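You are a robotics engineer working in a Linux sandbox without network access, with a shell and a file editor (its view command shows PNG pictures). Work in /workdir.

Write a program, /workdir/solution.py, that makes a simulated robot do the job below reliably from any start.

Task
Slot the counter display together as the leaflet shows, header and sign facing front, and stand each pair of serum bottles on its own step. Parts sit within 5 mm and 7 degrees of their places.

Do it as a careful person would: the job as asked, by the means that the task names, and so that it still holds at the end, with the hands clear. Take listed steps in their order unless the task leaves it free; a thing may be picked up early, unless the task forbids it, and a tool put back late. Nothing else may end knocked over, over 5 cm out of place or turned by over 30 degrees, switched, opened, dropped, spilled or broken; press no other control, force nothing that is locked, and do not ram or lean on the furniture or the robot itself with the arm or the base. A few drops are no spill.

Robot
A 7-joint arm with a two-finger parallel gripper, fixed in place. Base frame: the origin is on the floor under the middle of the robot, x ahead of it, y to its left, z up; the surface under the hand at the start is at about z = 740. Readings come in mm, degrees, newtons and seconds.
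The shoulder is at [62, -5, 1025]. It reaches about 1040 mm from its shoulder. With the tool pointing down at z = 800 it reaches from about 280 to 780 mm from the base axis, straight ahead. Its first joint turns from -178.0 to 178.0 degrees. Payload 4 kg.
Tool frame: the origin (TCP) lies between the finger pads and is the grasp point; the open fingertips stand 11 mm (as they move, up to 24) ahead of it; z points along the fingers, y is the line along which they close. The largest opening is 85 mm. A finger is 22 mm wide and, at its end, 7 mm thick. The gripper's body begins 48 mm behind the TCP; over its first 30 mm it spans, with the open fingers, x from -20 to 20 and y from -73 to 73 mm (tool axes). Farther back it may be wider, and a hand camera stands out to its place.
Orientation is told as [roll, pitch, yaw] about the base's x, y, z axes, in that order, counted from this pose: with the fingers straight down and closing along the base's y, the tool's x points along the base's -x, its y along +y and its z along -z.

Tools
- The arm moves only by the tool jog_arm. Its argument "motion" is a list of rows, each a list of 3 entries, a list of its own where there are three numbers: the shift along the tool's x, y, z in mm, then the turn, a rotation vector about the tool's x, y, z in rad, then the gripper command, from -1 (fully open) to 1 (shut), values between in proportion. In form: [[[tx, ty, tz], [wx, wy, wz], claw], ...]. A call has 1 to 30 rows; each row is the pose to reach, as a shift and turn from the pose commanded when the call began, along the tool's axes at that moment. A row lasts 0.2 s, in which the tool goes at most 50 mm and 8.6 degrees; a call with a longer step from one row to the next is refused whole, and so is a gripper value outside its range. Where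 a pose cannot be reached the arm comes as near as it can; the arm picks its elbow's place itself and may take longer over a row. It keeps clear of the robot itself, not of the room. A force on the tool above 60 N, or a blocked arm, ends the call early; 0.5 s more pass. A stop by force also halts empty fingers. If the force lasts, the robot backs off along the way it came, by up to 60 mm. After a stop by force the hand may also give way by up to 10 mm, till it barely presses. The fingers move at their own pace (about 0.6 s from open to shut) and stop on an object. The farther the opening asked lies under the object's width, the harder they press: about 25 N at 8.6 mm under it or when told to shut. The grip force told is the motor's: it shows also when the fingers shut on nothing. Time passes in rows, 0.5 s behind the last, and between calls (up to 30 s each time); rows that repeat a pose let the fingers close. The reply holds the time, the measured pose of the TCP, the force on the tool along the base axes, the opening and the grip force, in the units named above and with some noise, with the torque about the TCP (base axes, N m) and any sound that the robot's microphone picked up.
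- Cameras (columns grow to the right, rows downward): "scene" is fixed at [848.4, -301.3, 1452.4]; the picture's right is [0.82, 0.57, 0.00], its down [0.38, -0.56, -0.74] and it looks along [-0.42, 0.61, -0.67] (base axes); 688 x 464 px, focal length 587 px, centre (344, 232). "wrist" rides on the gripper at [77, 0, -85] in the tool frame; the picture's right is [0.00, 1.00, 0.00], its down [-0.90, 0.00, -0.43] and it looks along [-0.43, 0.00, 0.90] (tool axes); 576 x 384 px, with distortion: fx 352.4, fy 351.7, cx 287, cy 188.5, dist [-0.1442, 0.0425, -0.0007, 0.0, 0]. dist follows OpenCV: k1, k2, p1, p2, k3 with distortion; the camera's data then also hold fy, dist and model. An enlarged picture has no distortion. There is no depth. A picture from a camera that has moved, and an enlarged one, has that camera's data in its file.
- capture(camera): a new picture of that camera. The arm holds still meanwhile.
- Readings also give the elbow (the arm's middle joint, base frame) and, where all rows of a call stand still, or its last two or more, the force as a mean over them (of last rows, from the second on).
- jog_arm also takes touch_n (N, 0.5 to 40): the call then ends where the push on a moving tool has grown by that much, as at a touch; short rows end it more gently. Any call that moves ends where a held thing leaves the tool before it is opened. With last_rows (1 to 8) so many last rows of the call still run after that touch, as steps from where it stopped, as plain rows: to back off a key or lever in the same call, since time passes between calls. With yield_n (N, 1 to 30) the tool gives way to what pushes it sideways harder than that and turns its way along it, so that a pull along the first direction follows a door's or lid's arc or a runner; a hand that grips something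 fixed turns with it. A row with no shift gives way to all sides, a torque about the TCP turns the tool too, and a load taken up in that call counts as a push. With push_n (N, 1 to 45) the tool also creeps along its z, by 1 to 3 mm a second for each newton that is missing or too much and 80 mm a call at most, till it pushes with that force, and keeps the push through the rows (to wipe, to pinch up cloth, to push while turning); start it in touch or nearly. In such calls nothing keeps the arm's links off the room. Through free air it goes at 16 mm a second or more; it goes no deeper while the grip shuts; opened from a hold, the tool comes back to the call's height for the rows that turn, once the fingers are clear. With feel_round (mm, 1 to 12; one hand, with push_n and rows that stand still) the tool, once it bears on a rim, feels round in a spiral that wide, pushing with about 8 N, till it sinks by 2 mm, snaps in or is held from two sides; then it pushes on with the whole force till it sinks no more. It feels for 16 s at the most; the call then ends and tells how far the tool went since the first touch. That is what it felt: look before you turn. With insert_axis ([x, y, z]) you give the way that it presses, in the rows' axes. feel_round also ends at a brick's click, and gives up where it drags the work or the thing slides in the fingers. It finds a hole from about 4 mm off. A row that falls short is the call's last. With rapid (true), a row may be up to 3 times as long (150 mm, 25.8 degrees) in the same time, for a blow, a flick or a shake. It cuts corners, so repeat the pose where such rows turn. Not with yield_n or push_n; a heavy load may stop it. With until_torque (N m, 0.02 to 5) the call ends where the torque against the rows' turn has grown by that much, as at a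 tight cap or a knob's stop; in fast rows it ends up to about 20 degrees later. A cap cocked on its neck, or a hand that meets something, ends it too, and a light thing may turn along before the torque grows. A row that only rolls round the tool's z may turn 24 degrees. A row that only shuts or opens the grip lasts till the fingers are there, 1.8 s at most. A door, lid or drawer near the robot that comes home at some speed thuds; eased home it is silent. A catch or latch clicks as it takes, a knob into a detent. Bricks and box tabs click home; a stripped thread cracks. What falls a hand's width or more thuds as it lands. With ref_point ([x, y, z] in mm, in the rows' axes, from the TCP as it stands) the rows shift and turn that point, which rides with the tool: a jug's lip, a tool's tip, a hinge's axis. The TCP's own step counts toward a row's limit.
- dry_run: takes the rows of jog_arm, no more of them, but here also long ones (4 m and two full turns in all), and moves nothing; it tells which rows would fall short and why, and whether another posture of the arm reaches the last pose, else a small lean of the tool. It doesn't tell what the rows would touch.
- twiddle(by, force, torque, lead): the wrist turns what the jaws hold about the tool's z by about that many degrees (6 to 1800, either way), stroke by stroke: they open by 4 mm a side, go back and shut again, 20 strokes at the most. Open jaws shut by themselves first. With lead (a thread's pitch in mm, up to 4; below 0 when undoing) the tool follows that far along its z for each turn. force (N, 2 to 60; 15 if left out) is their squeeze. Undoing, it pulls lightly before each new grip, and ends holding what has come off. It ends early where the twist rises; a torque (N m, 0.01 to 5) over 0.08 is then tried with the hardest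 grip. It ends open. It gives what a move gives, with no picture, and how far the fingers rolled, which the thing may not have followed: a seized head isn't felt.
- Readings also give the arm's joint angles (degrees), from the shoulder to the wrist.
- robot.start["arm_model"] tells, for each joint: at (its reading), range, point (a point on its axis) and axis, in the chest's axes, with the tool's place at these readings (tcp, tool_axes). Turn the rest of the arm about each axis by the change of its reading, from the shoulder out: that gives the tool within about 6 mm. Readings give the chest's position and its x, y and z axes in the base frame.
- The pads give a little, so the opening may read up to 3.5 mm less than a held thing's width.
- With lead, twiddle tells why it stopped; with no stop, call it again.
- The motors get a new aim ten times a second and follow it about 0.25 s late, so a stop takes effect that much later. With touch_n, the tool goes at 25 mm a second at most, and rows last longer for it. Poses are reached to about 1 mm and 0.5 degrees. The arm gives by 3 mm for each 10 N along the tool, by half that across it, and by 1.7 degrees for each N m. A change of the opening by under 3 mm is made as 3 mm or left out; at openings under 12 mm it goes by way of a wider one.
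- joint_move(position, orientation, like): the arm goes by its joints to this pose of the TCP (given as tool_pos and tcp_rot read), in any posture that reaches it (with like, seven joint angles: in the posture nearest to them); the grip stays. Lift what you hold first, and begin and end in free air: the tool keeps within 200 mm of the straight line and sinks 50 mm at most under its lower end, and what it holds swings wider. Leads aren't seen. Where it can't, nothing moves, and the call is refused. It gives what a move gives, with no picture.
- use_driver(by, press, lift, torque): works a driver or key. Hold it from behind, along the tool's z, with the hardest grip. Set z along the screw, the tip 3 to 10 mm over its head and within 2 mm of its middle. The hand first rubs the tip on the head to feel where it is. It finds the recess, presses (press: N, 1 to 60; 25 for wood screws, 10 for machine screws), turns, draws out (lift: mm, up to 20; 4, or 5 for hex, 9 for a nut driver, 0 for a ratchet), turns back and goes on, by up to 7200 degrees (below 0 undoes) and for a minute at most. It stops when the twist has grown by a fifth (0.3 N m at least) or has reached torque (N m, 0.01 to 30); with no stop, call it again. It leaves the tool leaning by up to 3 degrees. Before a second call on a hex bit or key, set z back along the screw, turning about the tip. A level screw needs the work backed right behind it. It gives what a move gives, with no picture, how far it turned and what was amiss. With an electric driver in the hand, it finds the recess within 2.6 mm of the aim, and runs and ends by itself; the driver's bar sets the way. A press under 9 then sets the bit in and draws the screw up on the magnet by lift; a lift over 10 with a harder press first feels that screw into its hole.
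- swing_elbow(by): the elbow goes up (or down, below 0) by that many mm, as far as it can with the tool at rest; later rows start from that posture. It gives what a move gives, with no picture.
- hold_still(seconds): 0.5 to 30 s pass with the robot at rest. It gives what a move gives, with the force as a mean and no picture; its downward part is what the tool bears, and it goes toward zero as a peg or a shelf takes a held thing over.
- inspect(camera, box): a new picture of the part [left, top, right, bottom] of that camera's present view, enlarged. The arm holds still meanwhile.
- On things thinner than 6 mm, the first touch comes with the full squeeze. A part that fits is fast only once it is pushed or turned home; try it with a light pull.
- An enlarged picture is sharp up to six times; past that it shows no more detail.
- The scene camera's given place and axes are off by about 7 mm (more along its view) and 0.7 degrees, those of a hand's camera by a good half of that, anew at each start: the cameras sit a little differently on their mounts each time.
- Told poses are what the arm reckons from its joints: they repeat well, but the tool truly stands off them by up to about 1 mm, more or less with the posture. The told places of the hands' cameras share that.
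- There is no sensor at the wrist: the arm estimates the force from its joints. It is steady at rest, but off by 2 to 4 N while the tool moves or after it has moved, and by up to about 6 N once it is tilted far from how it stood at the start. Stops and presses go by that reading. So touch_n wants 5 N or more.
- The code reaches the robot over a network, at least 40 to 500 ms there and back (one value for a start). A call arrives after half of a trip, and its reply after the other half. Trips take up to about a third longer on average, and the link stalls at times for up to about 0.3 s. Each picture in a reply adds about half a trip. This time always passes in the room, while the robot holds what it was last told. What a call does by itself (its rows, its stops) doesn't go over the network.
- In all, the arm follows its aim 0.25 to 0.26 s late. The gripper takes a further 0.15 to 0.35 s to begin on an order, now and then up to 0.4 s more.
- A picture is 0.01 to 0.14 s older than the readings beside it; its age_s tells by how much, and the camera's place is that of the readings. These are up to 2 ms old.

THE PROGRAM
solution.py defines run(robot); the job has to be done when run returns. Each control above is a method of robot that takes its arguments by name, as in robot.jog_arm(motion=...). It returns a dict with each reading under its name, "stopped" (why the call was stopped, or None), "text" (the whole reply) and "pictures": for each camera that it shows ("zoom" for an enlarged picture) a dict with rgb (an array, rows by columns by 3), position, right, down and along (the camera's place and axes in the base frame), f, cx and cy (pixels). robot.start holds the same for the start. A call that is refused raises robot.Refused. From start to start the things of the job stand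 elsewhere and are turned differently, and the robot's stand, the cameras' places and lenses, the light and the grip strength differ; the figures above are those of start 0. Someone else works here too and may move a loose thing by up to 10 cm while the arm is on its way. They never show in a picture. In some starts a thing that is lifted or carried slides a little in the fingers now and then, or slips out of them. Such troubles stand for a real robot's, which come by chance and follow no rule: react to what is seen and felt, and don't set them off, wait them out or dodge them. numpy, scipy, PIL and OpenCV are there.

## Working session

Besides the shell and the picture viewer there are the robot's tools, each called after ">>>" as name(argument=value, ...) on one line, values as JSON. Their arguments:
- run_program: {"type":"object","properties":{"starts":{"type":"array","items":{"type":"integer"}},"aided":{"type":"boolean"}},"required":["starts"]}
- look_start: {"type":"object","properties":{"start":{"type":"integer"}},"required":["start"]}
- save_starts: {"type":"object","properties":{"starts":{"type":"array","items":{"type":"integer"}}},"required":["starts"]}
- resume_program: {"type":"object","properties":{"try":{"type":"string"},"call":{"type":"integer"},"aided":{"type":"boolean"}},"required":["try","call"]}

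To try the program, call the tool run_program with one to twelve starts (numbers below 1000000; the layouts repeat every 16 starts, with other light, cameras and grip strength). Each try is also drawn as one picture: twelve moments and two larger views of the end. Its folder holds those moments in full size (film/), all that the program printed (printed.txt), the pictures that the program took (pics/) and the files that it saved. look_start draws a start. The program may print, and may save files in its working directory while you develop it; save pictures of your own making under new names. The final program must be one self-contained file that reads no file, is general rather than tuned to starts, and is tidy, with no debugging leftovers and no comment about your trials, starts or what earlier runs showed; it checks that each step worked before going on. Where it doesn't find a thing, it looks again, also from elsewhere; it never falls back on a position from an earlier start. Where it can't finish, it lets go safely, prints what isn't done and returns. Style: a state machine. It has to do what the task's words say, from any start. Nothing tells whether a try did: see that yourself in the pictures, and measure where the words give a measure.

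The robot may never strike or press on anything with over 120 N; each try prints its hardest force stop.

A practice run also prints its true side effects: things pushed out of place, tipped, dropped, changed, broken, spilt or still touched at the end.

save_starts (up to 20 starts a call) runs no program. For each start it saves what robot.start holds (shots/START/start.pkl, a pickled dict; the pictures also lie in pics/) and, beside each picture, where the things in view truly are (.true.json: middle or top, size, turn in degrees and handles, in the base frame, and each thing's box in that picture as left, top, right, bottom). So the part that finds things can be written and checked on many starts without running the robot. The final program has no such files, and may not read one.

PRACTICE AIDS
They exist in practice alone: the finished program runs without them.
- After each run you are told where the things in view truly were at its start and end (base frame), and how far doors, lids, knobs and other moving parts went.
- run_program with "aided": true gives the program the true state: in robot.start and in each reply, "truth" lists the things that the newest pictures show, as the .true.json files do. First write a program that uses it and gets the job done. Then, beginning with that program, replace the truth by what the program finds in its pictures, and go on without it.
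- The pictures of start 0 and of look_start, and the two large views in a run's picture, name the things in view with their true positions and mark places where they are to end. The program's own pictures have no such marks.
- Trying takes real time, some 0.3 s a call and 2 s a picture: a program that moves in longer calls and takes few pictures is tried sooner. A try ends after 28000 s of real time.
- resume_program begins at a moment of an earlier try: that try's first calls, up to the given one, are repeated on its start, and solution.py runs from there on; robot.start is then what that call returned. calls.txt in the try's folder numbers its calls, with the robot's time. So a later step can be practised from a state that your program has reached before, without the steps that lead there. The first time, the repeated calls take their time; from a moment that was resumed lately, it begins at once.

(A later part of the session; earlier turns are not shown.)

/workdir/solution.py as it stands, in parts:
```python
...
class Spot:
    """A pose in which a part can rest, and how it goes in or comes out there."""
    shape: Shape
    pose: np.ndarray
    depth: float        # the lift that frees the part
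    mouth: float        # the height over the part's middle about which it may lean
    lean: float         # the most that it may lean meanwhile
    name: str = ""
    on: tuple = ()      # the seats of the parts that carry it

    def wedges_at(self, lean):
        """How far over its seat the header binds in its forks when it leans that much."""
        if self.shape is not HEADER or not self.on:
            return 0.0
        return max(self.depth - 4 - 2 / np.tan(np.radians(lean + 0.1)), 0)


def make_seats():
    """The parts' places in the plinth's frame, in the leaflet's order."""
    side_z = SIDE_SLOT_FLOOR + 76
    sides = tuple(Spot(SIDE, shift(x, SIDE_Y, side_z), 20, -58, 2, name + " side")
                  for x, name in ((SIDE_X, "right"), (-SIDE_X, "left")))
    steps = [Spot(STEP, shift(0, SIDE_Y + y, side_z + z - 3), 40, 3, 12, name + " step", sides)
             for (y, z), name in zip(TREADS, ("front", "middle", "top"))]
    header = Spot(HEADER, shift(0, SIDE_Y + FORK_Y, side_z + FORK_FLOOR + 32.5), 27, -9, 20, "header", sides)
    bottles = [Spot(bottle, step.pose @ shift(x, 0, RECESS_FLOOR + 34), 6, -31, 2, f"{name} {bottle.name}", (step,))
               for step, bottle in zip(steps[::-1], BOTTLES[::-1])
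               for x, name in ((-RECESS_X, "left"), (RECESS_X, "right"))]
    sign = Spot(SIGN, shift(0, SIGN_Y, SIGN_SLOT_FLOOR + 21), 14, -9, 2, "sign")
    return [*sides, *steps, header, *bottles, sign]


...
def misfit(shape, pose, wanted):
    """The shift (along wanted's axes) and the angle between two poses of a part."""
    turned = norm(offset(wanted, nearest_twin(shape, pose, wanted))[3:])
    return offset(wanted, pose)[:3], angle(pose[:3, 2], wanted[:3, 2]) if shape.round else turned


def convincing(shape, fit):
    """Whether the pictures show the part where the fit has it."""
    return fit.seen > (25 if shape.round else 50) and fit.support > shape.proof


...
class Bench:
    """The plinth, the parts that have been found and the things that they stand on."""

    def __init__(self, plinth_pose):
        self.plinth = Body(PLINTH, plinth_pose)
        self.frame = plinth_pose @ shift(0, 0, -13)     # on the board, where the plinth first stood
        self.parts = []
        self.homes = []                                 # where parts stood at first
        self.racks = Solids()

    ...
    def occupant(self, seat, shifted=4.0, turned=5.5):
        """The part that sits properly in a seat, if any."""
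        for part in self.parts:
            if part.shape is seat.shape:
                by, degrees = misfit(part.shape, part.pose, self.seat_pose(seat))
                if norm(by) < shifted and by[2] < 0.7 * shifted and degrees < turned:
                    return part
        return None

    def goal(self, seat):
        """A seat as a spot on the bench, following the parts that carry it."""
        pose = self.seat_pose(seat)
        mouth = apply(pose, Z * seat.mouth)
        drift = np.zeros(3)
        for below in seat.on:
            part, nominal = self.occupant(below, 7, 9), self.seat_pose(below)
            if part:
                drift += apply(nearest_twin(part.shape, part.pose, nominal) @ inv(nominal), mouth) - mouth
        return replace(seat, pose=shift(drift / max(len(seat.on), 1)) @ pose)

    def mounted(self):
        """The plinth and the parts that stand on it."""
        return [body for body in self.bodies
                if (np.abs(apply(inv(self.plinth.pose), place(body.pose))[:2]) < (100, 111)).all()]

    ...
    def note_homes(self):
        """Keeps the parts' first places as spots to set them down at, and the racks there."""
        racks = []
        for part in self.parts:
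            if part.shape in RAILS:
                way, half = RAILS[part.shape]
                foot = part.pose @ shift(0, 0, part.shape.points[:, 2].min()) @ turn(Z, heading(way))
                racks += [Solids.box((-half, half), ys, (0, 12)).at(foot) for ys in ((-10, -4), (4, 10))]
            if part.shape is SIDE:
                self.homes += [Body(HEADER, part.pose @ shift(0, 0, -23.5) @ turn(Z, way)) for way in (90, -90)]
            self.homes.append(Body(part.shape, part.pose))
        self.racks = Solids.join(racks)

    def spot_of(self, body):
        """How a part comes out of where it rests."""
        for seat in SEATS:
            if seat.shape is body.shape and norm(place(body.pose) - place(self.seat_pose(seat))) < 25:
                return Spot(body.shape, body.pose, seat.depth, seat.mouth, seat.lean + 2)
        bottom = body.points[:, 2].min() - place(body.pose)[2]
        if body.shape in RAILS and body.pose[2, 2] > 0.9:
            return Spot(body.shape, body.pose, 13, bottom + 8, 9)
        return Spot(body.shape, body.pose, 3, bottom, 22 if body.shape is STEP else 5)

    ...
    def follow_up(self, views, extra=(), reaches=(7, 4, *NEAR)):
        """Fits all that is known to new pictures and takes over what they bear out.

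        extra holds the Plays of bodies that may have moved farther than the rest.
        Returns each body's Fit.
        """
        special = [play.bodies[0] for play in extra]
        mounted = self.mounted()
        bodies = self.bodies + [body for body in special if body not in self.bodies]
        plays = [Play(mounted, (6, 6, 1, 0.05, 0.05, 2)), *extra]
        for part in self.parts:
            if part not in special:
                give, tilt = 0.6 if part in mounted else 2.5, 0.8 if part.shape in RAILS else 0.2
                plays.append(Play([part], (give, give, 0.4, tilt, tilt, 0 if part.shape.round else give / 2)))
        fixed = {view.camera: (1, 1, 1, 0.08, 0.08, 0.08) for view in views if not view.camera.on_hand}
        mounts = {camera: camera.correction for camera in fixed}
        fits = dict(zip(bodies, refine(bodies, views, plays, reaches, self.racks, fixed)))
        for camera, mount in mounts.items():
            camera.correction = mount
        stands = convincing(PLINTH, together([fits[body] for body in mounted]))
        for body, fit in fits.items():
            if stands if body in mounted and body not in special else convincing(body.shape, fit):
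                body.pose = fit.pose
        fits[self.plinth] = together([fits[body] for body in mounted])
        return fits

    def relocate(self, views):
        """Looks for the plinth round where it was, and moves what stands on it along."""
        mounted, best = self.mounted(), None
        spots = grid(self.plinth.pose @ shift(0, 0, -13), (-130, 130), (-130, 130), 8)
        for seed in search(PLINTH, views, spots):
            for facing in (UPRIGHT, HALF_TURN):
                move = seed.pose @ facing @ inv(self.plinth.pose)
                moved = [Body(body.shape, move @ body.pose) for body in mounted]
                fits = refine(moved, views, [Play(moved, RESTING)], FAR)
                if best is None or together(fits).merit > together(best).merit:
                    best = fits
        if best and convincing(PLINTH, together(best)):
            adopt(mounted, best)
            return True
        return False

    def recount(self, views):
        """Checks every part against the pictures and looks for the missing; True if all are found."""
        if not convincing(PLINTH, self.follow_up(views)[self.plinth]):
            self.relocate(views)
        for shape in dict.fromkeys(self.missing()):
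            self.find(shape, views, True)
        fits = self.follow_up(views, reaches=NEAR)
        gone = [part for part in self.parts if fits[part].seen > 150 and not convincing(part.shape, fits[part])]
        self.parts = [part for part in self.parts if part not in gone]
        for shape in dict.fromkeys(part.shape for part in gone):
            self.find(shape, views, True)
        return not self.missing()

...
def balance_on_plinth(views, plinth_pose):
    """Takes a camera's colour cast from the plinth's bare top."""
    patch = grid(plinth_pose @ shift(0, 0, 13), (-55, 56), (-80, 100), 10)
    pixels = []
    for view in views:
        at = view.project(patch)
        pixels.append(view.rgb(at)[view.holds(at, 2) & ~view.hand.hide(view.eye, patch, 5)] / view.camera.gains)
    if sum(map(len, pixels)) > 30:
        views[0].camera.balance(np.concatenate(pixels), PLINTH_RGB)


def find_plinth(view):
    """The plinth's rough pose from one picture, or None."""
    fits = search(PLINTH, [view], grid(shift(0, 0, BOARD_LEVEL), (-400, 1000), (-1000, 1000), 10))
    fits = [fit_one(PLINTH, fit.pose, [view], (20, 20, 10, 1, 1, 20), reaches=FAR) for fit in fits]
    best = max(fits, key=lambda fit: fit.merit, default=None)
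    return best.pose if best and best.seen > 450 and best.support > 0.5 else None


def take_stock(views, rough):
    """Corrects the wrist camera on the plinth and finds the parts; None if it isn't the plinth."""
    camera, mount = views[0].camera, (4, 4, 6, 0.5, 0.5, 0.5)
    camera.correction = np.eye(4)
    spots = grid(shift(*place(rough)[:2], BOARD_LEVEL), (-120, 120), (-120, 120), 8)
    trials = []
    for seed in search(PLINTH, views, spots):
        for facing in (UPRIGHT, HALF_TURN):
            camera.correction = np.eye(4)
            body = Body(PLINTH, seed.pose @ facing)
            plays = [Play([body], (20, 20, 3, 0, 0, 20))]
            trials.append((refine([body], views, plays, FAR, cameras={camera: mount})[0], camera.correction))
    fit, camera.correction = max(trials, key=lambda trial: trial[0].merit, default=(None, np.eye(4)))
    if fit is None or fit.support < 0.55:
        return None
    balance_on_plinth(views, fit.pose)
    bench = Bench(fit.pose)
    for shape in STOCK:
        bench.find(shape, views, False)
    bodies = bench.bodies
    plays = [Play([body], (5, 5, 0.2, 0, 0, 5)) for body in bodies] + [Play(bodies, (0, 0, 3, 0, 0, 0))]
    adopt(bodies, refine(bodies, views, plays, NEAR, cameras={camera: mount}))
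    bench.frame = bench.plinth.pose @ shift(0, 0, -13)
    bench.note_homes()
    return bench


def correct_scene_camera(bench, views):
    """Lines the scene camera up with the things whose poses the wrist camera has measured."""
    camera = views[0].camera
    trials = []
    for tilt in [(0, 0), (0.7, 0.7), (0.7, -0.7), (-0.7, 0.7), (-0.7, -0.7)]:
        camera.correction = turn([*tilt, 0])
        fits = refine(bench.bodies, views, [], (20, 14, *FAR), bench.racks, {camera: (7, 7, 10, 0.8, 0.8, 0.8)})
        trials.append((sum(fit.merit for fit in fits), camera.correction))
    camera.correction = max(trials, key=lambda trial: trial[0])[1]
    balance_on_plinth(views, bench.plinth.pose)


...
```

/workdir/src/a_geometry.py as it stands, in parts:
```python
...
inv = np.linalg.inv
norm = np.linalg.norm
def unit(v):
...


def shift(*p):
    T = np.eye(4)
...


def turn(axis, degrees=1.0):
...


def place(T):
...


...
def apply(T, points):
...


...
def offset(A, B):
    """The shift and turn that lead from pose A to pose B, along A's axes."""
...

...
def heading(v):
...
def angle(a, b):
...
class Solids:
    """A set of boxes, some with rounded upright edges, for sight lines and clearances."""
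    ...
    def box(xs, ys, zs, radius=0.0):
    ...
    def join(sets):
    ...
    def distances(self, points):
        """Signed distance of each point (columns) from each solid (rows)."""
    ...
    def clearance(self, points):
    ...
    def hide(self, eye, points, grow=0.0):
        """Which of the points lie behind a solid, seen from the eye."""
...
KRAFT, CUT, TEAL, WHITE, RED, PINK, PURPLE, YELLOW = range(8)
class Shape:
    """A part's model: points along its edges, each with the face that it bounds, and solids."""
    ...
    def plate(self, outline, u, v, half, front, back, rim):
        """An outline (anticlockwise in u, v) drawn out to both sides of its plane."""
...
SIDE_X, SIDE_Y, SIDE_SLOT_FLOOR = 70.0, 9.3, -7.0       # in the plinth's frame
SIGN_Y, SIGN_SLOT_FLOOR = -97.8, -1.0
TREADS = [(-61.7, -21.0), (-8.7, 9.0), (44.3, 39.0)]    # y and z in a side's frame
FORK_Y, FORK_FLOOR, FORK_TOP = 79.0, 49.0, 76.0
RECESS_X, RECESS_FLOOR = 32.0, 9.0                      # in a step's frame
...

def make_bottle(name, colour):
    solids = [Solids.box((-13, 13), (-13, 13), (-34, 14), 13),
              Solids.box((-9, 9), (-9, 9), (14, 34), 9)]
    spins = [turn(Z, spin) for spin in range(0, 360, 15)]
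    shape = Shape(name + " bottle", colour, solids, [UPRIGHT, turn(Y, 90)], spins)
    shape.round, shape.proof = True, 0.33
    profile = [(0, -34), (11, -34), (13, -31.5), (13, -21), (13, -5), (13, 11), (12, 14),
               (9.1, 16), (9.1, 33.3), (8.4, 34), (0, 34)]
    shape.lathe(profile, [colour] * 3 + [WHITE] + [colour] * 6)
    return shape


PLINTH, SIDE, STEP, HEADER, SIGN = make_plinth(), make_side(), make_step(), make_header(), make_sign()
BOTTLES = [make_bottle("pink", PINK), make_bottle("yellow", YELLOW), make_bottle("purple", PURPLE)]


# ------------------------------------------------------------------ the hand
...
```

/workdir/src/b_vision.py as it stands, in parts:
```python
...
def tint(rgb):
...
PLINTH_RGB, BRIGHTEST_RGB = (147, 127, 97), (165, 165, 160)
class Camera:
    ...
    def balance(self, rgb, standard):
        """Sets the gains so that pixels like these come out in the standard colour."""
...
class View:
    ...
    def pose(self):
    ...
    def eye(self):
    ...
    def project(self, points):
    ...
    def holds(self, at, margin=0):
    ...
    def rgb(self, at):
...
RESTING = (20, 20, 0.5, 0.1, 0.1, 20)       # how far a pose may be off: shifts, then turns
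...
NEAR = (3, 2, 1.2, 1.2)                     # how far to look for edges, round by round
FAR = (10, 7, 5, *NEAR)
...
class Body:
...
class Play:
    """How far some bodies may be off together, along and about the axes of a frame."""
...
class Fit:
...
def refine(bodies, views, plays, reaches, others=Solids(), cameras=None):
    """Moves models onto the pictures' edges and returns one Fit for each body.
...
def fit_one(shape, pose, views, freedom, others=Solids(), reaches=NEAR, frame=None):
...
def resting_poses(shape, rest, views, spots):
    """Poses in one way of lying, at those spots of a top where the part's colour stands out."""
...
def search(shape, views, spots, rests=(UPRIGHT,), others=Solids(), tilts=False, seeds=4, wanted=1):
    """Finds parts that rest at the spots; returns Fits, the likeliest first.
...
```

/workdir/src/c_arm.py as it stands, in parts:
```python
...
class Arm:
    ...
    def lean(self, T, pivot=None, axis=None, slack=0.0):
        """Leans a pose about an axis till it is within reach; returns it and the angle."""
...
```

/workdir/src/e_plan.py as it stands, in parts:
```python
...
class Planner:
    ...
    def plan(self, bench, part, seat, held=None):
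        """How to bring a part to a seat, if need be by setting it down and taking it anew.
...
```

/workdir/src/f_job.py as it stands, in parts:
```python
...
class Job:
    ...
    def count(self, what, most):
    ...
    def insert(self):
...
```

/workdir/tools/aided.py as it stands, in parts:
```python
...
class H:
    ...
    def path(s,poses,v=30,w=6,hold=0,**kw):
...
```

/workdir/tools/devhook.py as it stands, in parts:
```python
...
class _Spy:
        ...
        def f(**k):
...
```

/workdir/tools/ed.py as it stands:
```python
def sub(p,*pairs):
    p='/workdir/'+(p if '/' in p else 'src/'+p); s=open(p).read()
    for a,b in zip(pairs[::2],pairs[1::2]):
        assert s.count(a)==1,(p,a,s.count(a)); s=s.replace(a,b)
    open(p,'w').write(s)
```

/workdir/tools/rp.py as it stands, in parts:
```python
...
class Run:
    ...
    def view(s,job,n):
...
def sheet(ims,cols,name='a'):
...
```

View /workdir/view/a.png

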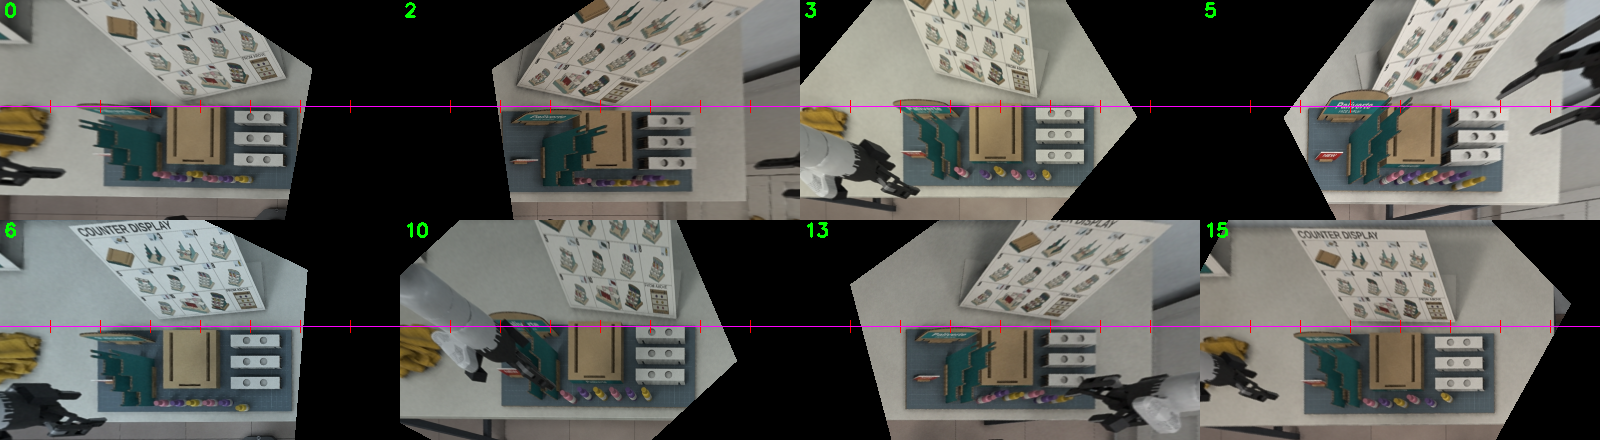

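```bash
cd /workdir && python -c "
from PIL import Image
import glob
d='runs/016_start115/pics/'
fs=sorted(glob.glob(d+'*_wrist.png'))
print([f[-13:-10] for f in fs])
a=Image.open('runs/016_start121/pics/211_wrist.png').convert('RGB').crop((220,130,350,270)).resize((650,700),Image.BICUBIC)
b=Image.open('runs/016_start121/pics/208_wrist.png').convert('RGB').crop((170,130,310,270)).resize((700,700),Image.BICUBIC)
M=Image.new('RGB',(1350,700)); M.paste(a,(0,0)); M.paste(b,(650,0)); M.save('view/a.png')"
```

```text
['000', '005', '007', '010', '012', '015', '017', '020', '022', '029', '042', '053', '058', '071', '081', '087', '100', '110', '115', '132', '136', '138', '144', '157', '166', '171', '184', '193', '198', '209', '218', '223', '233', '243', '247', '258', '267', '272', '282', '292', '296', '307', '316', '320', '331', '340', '345', '355', '365', '369', '379', '383', '392', '396', '407', '415', '418', '420', '426', '429', '431', '436', '440', '442', '447', '450', '452']
```

View /workdir/view/a.png

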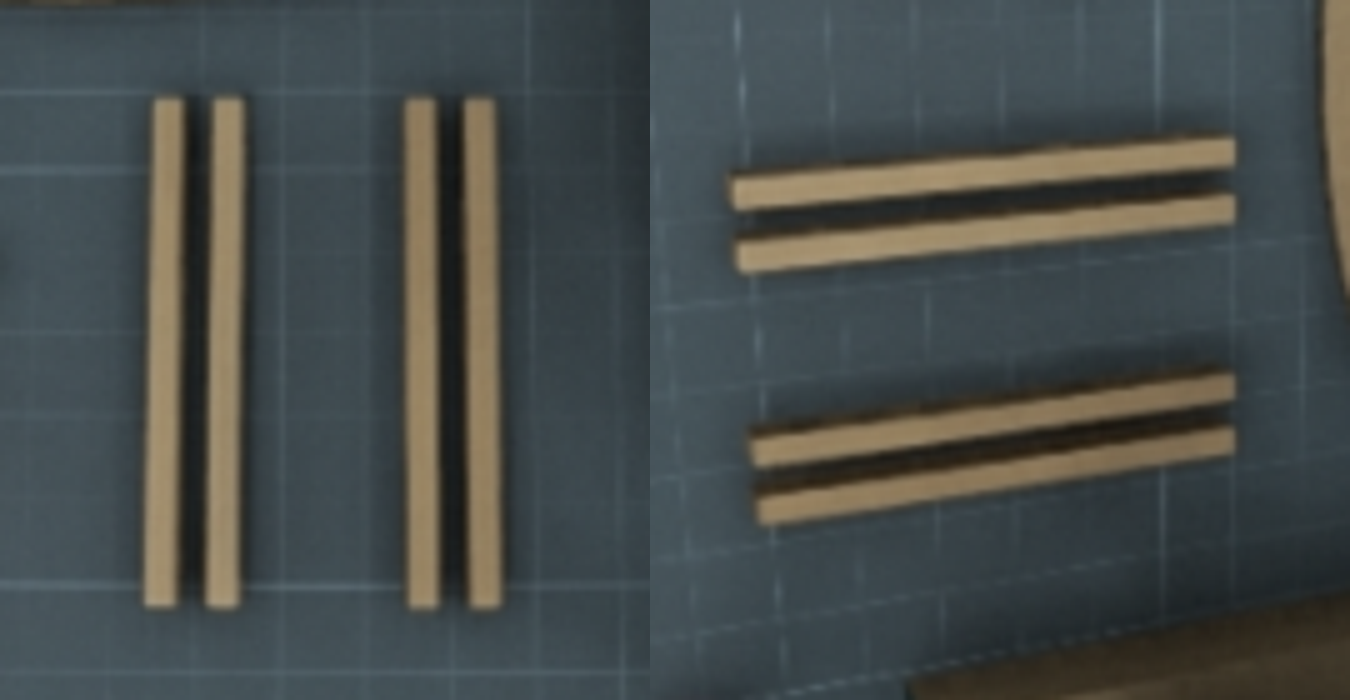

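```bash
cd /workdir && mv src src_new && cp -r src_v1 src && cat > /tmp/sg.py <<'E'
import sys; sys.path.insert(0,'tools')
from rp import *
ims=[]
for name in ['016_start108','016_start109','016_start110','016_start111','016_start113','016_start114']:
    r=Run(name)
    n,st,_=[q for q in r.snaps if q[1]=='grasp'][-1]
    job=r.job(n,st); sign=job.plan.part
    best=[]
    for k in (n-1,n):
        v=r.view(job,k); c=unit(v.eye-place(sign.pose))@-sign.pose[:3,1]
        best.append((c*v.f/norm(v.eye-place(sign.pose)),k,v))
    q,k,v=max(best,key=lambda b:b[0])
    xs=np.arange(-44,44,.2); zs=np.arange(24,-24,-.2)
    P=np.stack([np.meshgrid(xs,zs)[0],np.full((len(zs),len(xs)),-2.),np.meshgrid(xs,zs)[1]],-1)
    at=v.project(apply(sign.pose,P.reshape(-1,3))).reshape(len(zs),len(xs),2)
    im=np.clip(v.rgb(at)*1.3,0,255).astype(np.uint8).copy()
    for x in range(-40,41,10): cv2.line(im,((x+44)*5,0),((x+44)*5,14),(0,255,0),1)
    for z in range(-20,21,10): cv2.line(im,(0,(24-z)*5),(14,(24-z)*5),(0,255,0),1)
    print(name,round(q,2)); ims.append(im)
sheet(ims,3)
E
python /tmp/sg.py; rm -r src; mv src_new src
```

```text
016_start108 0.88
016_start109 0.64
016_start110 0.57
016_start111 1.22
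016_start113 0.53
016_start114 1.04
```

View /workdir/view/a.png

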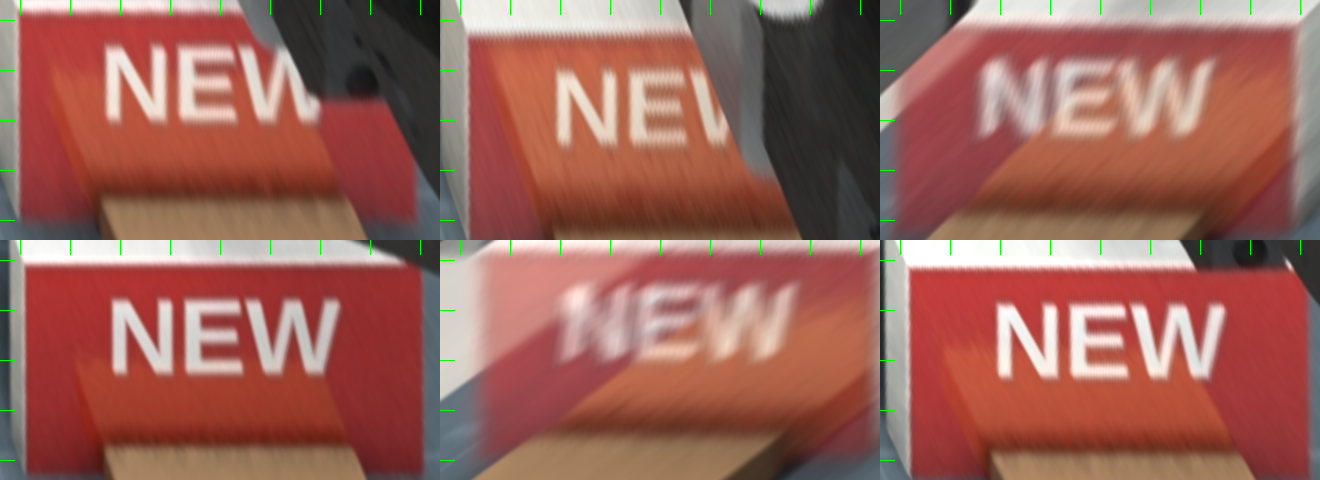

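```bash
cd /workdir && cat > /tmp/e1.py <<'E'
from ed import sub
sub('a_geometry.py','''def make_bottle(name, colour):''','''def make_rack(half, gap):
    """Two rails along x that hold a plate upright."""
    rails = [(gap / 2, gap / 2 + 7.7), (-gap / 2 - 7.7, -gap / 2)]
    shape = Shape("rack", KRAFT, [Solids.box((-half, half), ys, (-6, 6)) for ys in rails], [UPRIGHT])
    for near, far in rails:
        shape.plate([(-half, near), (half, near), (half, far), (-half, far)], X, Y, 6, KRAFT, KRAFT, KRAFT)
    return shape


def make_bottle(name, colour):''',
'''make_bottle("purple", PURPLE)]
''','''make_bottle("purple", PURPLE)]
RACKS = {SIDE: make_rack(60, 6.6), HEADER: make_rack(45, 6.6), SIGN: make_rack(25, 4.6)}
''')
E
PYTHONPATH=tools python /tmp/e1.py; cat > src/d_bench.py <<'E'
from c_arm import *


# ------------------------------------------------------------------ where things are

BOARD_LEVEL = 748.0
BOARD = (-380, 380), (-200, 120)        # round the plinth's middle
STOCK = {STEP: 3, SIDE: 2, HEADER: 1, SIGN: 1, **{bottle: 2 for bottle in BOTTLES}}


@dataclass(eq=False)
class Spot:
    """A pose in which a part can rest, and how it goes in or comes out there."""
    shape: Shape
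    pose: np.ndarray
    depth: float        # the lift that frees the part
    mouth: float        # the height over the part's middle about which it may lean
    lean: float         # the most that it may lean meanwhile
    name: str = ""      # of a seat in the display
    on: tuple = ()      # the seats of the parts that carry it
    base: Body = None   # the rack or plinth in whose slot it lies

    def wedges_at(self, lean):
        """How far over its seat the header binds in its forks when it leans that much."""
        if self.shape is not HEADER or not self.on:
            return 0.0
        return max(self.depth - 4 - 2 / np.tan(np.radians(lean + 0.1)), 0)


def make_seats():
    """The parts' places in the plinth's frame, in the leaflet's order."""
    side_z = SIDE_SLOT_FLOOR + 76
    sides = tuple(Spot(SIDE, shift(x, SIDE_Y, side_z), 20, -58, 2, name + " side")
                  for x, name in ((SIDE_X, "right"), (-SIDE_X, "left")))
    steps = [Spot(STEP, shift(0, SIDE_Y + y, side_z + z - 3), 40, 3, 12, name + " step", sides)
             for (y, z), name in zip(TREADS, ("front", "middle", "top"))]
    header = Spot(HEADER, shift(0, SIDE_Y + FORK_Y, side_z + FORK_FLOOR + 32.5), 27, -9, 20, "header", sides)
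    bottles = [Spot(bottle, step.pose @ shift(x, 0, RECESS_FLOOR + 34), 6, -31, 2, f"{name} {bottle.name}", (step,))
               for step, bottle in zip(steps[::-1], BOTTLES[::-1])
               for x, name in ((-RECESS_X, "left"), (RECESS_X, "right"))]
    sign = Spot(SIGN, shift(0, SIGN_Y, SIGN_SLOT_FLOOR + 21), 14, -9, 2, "sign")
    return [*sides, *steps, header, *bottles, sign]


SEATS = make_seats()
# The turns in which a plate can stand in a slot that runs along x.
STANDS = {SIDE: [turn(Z, 90), turn(Z, 90) @ turn(X, -90)],
          HEADER: [turn(Y, spin) for spin in (0, 90, -90)],
          SIGN: [turn(Y, spin) for spin in (0, 90, -90, 180)]}


def standing(shape, foot, attitude):
    """The pose in which a part, turned to an attitude, has its lowest edge or face at a foot."""
    points = apply(attitude, shape.points)
    lowest = points[points[:, 2] < points[:, 2].min() + 0.5]
    middle = (lowest.min(0) + lowest.max(0)) / 2
    return foot @ shift(-middle[0], -middle[1], -points[:, 2].min()) @ attitude


def nearest_twin(shape, pose, like):
    return max((pose @ twin for twin in shape.twins), key=lambda T: (T[:3, :3] * like[:3, :3]).sum())


def misfit(shape, pose, wanted):
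    """The shift (along wanted's axes) and the angle between two poses of a part."""
    turned = norm(offset(wanted, nearest_twin(shape, pose, wanted))[3:])
    return offset(wanted, pose)[:3], angle(pose[:3, 2], wanted[:3, 2]) if shape.round else turned


def convincing(shape, fit):
    """Whether the pictures show the part where the fit has it."""
    return fit.seen > (25 if shape.round else 50) and fit.support > shape.proof


def together(fits):
    seen = sum(fit.seen for fit in fits)
    return Fit(fits[0].pose, seen, sum(fit.seen * fit.support for fit in fits) / max(seen, 1))


def grid(frame, xs, ys, spacing):
    return apply(frame, np.mgrid[xs[0]:xs[1]:spacing, ys[0]:ys[1]:spacing, 0:1].reshape(3, -1).T)


def upside_down(sign, views, others):
    """Whether the pictures show the lettering in the half of the sign that was taken for the lower."""
    halves = [grid(sign.pose @ shift(0, -2, 0) @ turn(X, 90), (-20, 21), zs, 1.5) for zs in ((4, 13), (-13, -4))]
    reds = [], []
    for view in views:
        if angle(view.eye - place(sign.pose), -sign.pose[:3, 1]) < 70:
            for points, red in zip(halves, reds):
                at = view.project(points)
                shown = view.holds(at, 2) & ~Solids.join([view.hand, others]).hide(view.eye, points, 0.5)
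                red.extend(tint(view.rgb(at))[0][shown])
    return min(map(len, reds)) > 20 and np.mean(reds[0]) > np.mean(reds[1]) + 0.12


class Bench:
    """The plinth, the parts that have been found and the things that they stand on."""

    def __init__(self, plinth_pose):
        self.plinth = Body(PLINTH, plinth_pose)
        self.frame = plinth_pose @ shift(0, 0, -13)     # on the board, where the plinth first stood
        self.parts = []
        self.homes = []                                 # where parts stood at first
        self.racks = []

    @property
    def level(self):
        return place(self.frame)[2]

    @property
    def bodies(self):
        return [self.plinth, *self.parts]

    def solids(self, but=()):
        return Solids.join(body.solids for body in self.bodies + self.racks if body not in but)

    def obstacles(self, but=()):
        """All that has to be kept off: the parts, the board, the table, the leaflet and what may stand beside."""
        room = [Solids.box(*BOARD, (-8, 0)), Solids.box((-900, 900), (-260, 900), (-200, -8)),
                Solids.box((-360, 380), (0, 200), (0, 320)).at(shift(0, 135, 0) @ turn(X, -30)),
                Solids.box((-900, -560), (-240, 900), (-8, 130)), Solids.box((560, 900), (-240, 900), (-8, 130))]
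        return Solids.join([self.solids(but), Solids.join(room).at(self.frame)])

    def note_homes(self):
        """Keeps the parts' first places as spots to set them down at, and the racks there."""
        self.homes = [Body(part.shape, part.pose) for part in self.parts]
        for part in self.parts:
            if part.shape in RACKS:
                along = np.cross(part.pose[:3, :3] @ part.shape.normal, Z)
                pose = shift(*place(part.pose)[:2], self.level + 6) @ turn(Z, heading(along))
                self.racks.append(Body(RACKS[part.shape], pose))

    def at_home(self, part):
        return any(norm(place(part.pose) - place(home.pose)) < 6 for home in self.homes)

    def missing(self):
        return [shape for shape, count in STOCK.items()
                for _ in range(count - sum(part.shape is shape for part in self.parts))]

    # -------------------------------------------------------------- seats and other spots

    def seat_pose(self, seat):
        return self.plinth.pose @ seat.pose

    def occupant(self, seat, shifted=4.0, turned=5.5):
        """The part that sits properly in a seat, if any."""
        for part in self.parts:
            if part.shape is seat.shape:
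                by, degrees = misfit(part.shape, part.pose, self.seat_pose(seat))
                if norm(by) < shifted and by[2] < 0.7 * shifted and degrees < turned:
                    return part
        return None

    def goal(self, seat):
        """A seat as a spot on the bench, following the parts that carry it."""
        pose = self.seat_pose(seat)
        mouth = apply(pose, Z * seat.mouth)
        drift = np.zeros(3)
        for below in seat.on:
            part, nominal = self.occupant(below, 7, 9), self.seat_pose(below)
            if part:
                drift += apply(nearest_twin(part.shape, part.pose, nominal) @ inv(nominal), mouth) - mouth
        return replace(seat, pose=shift(drift / max(len(seat.on), 1)) @ pose, base=self.plinth)

    def mounted(self):
        """The plinth and the parts that stand on it."""
        return [body for body in self.bodies
                if (np.abs(apply(inv(self.plinth.pose), place(body.pose))[:2]) < (100, 111)).all()]

    def spot_of(self, body, base=None):
        """How a part comes out of where it rests."""
        shape, pose = body.shape, body.pose
        bottom = body.points[:, 2].min() - place(pose)[2]
        for seat in SEATS:
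            by, degrees = misfit(shape, pose, self.seat_pose(seat))
            if seat.shape is shape and norm(by) < 25 and degrees < 25:
                return Spot(shape, pose, seat.depth, seat.mouth, seat.lean + 2, base=base)
        if shape in RACKS and abs(pose[2, :3] @ shape.normal) < 0.3:
            depth = max(13, place(self.plinth.pose)[2] + 13 - body.points[:, 2].min()) if base is self.plinth else 13
            return Spot(shape, pose, depth, bottom + depth - 5, 2 if base else 9, base=base)
        return Spot(shape, pose, 3, bottom, 22 if shape is STEP and pose[2, 2] > 0.97 else 3)

    def slots(self, shape):
        """The slots that take a plate: each as its base and a frame on its floor."""
        racks = [rack for rack in self.racks if rack.shape is not RACKS[SIGN] or shape is SIGN]
        slots = [(rack, rack.pose @ shift(0, 0, -6)) for rack in racks if shape is not SIDE]
        floors = {SIDE: [shift(x, SIDE_Y, SIDE_SLOT_FLOOR) @ turn(Z, 90) for x in (-SIDE_X, SIDE_X)],
                  SIGN: [shift(0, SIGN_Y, SIGN_SLOT_FLOOR)], HEADER: []}
        return slots + [(self.plinth, self.plinth.pose @ floor) for floor in floors[shape]]

    def clearings(self, part, near):
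        """Frames at a few places on the board that have room round them."""
        spots = grid(self.frame, (-330, 331), (-160, 81), 20)
        room = self.solids([part]).distances(spots + Z * 10).min(0)
        worth = np.minimum(room, 70) - 0.1 * norm(spots - near, axis=1)
        frames = []
        for _ in range(4):
            best = spots[worth.argmax()]
            worth[norm(spots - best, axis=1) < 110] = -np.inf
            frames.append(shift(best - place(self.frame)) @ self.frame)
        return frames

    def stages(self, part, near, anyhow):
        """Free spots to set a part down at; anyhow includes those in other attitudes."""
        shape = part.shape
        if shape in RACKS:
            places = [(base, standing(shape, floor @ flip, stand)) for base, floor in self.slots(shape)
                      for flip in (UPRIGHT, HALF_TURN) for stand in STANDS[shape][:None if anyhow else 1]]
        else:
            places = [(None, home.pose) for home in self.homes if home.shape is shape]
            for frame in self.clearings(part, near) if anyhow else ():
                places += [(None, standing(shape, frame @ turn(Z, yaw), rest))
                           for rest in shape.rests for yaw in range(0, shape.headings(rest), 45)]
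        bodies = [(base, Body(shape, pose)) for base, pose in places]
        return [self.spot_of(body, base) for base, body in bodies
                if self.solids([part, base]).clearance(body.points) > 5]

    # -------------------------------------------------------------- keeping track

    def follow_up(self, views, extra=(), reaches=(7, 4, *NEAR)):
        """Fits all that is known to new pictures and takes over what they bear out.

        extra holds the Plays of bodies that may have moved farther than the rest.
        Returns each body's Fit.
        """
        special = [play.bodies[0] for play in extra]
        mounted = self.mounted()
        bodies = self.bodies + [body for body in special if body not in self.bodies]
        plays = [Play(mounted, (6, 6, 1, 0.05, 0.05, 2)), *extra]
        for part in self.parts:
            if part not in special:
                give, tilt = 0.6 if part in mounted else 2.5, 0.8 if part.shape in RACKS else 0.2
                plays.append(Play([part], (give, give, 0.4, tilt, tilt, give / 2)))
        fixed = {view.camera: (1, 1, 1, 0.08, 0.08, 0.08) for view in views if not view.camera.on_hand}
        mounts = {camera: camera.correction for camera in fixed}
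        fits = dict(zip(bodies, refine(bodies, views, plays, reaches, self.solids(bodies), fixed)))
        for camera, mount in mounts.items():
            camera.correction = mount
        display = together([fits[body] for body in mounted])
        for body, fit in fits.items():
            riding = body in mounted and body not in special
            if convincing(PLINTH, display) if riding else convincing(body.shape, fit):
                body.pose = fit.pose
        return {**fits, self.plinth: display}

    def relocate(self, views):
        """Looks for the plinth round where it was, and moves what stands on it along."""
        mounted, best = self.mounted(), None
        spots = grid(self.plinth.pose @ shift(0, 0, -13), (-130, 130), (-130, 130), 8)
        for seed in search(PLINTH, views, resting_poses(PLINTH, views, spots)):
            for facing in (UPRIGHT, HALF_TURN):
                move = seed.pose @ facing @ inv(self.plinth.pose)
                moved = [Body(body.shape, move @ body.pose) for body in mounted]
                fits = refine(moved, views, [Play(moved, RESTING)], FAR)
                if best is None or together(fits).merit > together(best).merit:
                    best = fits
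        if best and convincing(PLINTH, together(best)):
            adopt(mounted, best)

    def recount(self, views):
        """Checks every part against the pictures and looks for the missing; True if all are found."""
        if not convincing(PLINTH, self.follow_up(views)[self.plinth]):
            self.relocate(views)
        for shape in dict.fromkeys(self.missing()):
            self.find(shape, views)
        fits = self.follow_up(views, reaches=NEAR)
        gone = [part for part in self.parts if fits[part].seen > 150 and not convincing(part.shape, fits[part])]
        self.parts = [part for part in self.parts if part not in gone]
        for shape in dict.fromkeys(self.missing() if gone else ()):
            self.find(shape, views)
        for part in self.parts:
            if part.shape is SIGN and upside_down(part, views, self.solids([part])):
                part.pose = part.pose @ turn(Y, 180)
        return not self.missing()

    def find_upright(self, shape, views):
        """Looks for the parts of a shape that stand on the board."""
        spots = grid(self.frame, (-520, 520), (-260, 150), 5 if shape.round or shape is SIGN else 7)
        poses = resting_poses(shape, views, spots)
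        self.admit(shape, search(shape, views, poses, self.solids(), False, 14, STOCK[shape]), views, RESTING)

    def find(self, shape, views):
        """Looks for the missing parts of a shape, however they stand, lie or lean."""
        colours = {shape.colour, shape.back}
        alike = [body.solids for body in self.bodies + self.racks if colours & {body.shape.colour, body.shape.back}]
        masked = [view.without(Solids.join(alike)) for view in views]
        spacing = 5 if shape.round or shape is SIGN else 7
        spots = np.r_[grid(self.frame, (-520, 520), (-260, 200), spacing),
                      grid(self.plinth.pose @ shift(0, 0, 13), (-100, 100), (-111, 111), spacing)]
        space = apply(self.frame, np.moveaxis(np.mgrid[-520:520:8, -260:260:8, 0:230:8], 0, -1))
        poses = np.concatenate([*(resting_poses(shape, masked, spots, rest) for rest in shape.rests),
                                loose_poses(shape, masked, space, 8)])
        fits = search(shape, masked, poses, self.solids(), True, 14, self.missing().count(shape))
        fits += [fit_one(shape, self.seat_pose(seat), views, (4,) * 6, self.solids(), FAR[1:])
                 for seat in SEATS if seat.shape is shape]
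        self.admit(shape, fits, views, (2,) * 6)

    def admit(self, shape, fits, views, freedom):
        """Takes up the best of these fits that show plainly and rest on something without cutting into it."""
        for fit in sorted(fits, key=lambda fit: -fit.merit):
            if shape in self.missing():
                fit = fit_one(shape, fit.pose, views, freedom, self.solids(), NEAR[1:])
                part, taken = Body(shape, fit.pose), self.obstacles()
                slotted = part.points[:, 2] < place(self.plinth.pose)[2] + 15
                gap = min(self.obstacles([self.plinth]).clearance(part.points),
                          self.plinth.solids.clearance(part.points[~slotted] + 0) if (~slotted).any() else 50)
                rests = taken.clearance(part.points) < 6
                if convincing(shape, fit) and rests and gap > -3.5 and taken.clearance(place(part.pose)[None] + Z * 10) > 0:
                    self.parts.append(part)


def adopt(bodies, fits):
    for body, fit in zip(bodies, fits):
        body.pose = fit.pose


def balance_on_plinth(views, plinth_pose):
    """Takes a camera's colour cast from the plinth's bare top."""
    patch = grid(plinth_pose @ shift(0, 0, 13), (-55, 56), (-80, 100), 10)
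    pixels = []
    for view in views:
        at = view.project(patch)
        pixels.append(view.rgb(at)[view.holds(at, 2) & ~view.hand.hide(view.eye, patch, 5)] / view.camera.gains)
    if sum(map(len, pixels)) > 30:
        views[0].camera.balance(np.concatenate(pixels), PLINTH_RGB)


def find_plinth(view):
    """The plinth's rough pose from one picture, or None."""
    spots = grid(shift(0, 0, BOARD_LEVEL), (-400, 1000), (-1000, 1000), 10)
    fits = search(PLINTH, [view], resting_poses(PLINTH, [view], spots))
    fits = [fit_one(PLINTH, fit.pose, [view], (20, 20, 10, 1, 1, 20), reaches=FAR) for fit in fits]
    best = max(fits, key=lambda fit: fit.merit, default=None)
    return best.pose if best and best.seen > 450 and best.support > 0.5 else None


def take_stock(views, rough):
    """Corrects the wrist camera on the plinth and finds the parts; None if it isn't the plinth."""
    camera, mount = views[0].camera, (4, 4, 6, 0.5, 0.5, 0.5)
    camera.correction = np.eye(4)
    spots = grid(shift(*place(rough)[:2], BOARD_LEVEL), (-120, 120), (-120, 120), 8)
    trials = []
    for seed in search(PLINTH, views, resting_poses(PLINTH, views, spots)):
        for facing in (UPRIGHT, HALF_TURN):
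            camera.correction = np.eye(4)
            body = Body(PLINTH, seed.pose @ facing)
            plays = [Play([body], (20, 20, 3, 0, 0, 20))]
            trials.append((refine([body], views, plays, FAR, cameras={camera: mount})[0], camera.correction))
    fit, camera.correction = max(trials, key=lambda trial: trial[0].merit, default=(None, np.eye(4)))
    if fit is None or fit.support < 0.55:
        return None
    balance_on_plinth(views, fit.pose)
    bench = Bench(fit.pose)
    for shape in STOCK:
        bench.find_upright(shape, views)
    bodies = bench.bodies
    plays = [Play([body], (5, 5, 0.2, 0, 0, 5)) for body in bodies] + [Play(bodies, (0, 0, 3, 0, 0, 0))]
    adopt(bodies, refine(bodies, views, plays, NEAR, cameras={camera: mount}))
    bench.frame = bench.plinth.pose @ shift(0, 0, -13)
    bench.note_homes()
    return bench


def correct_scene_camera(bench, views):
    """Lines the scene camera up with the things whose poses the wrist camera has measured."""
    camera, racks = views[0].camera, bench.solids(bench.bodies)
    trials = []
    for tilt in [(0, 0), (0.7, 0.7), (0.7, -0.7), (-0.7, 0.7), (-0.7, -0.7)]:
        camera.correction = turn([*tilt, 0])
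        fits = refine(bench.bodies, views, [], (20, 14, *FAR), racks, {camera: (7, 7, 10, 0.8, 0.8, 0.8)})
        trials.append((sum(fit.merit for fit in fits), camera.correction))
    camera.correction = max(trials, key=lambda trial: trial[0])[1]
    balance_on_plinth(views, bench.plinth.pose)
E
```

```text
(no output)
```

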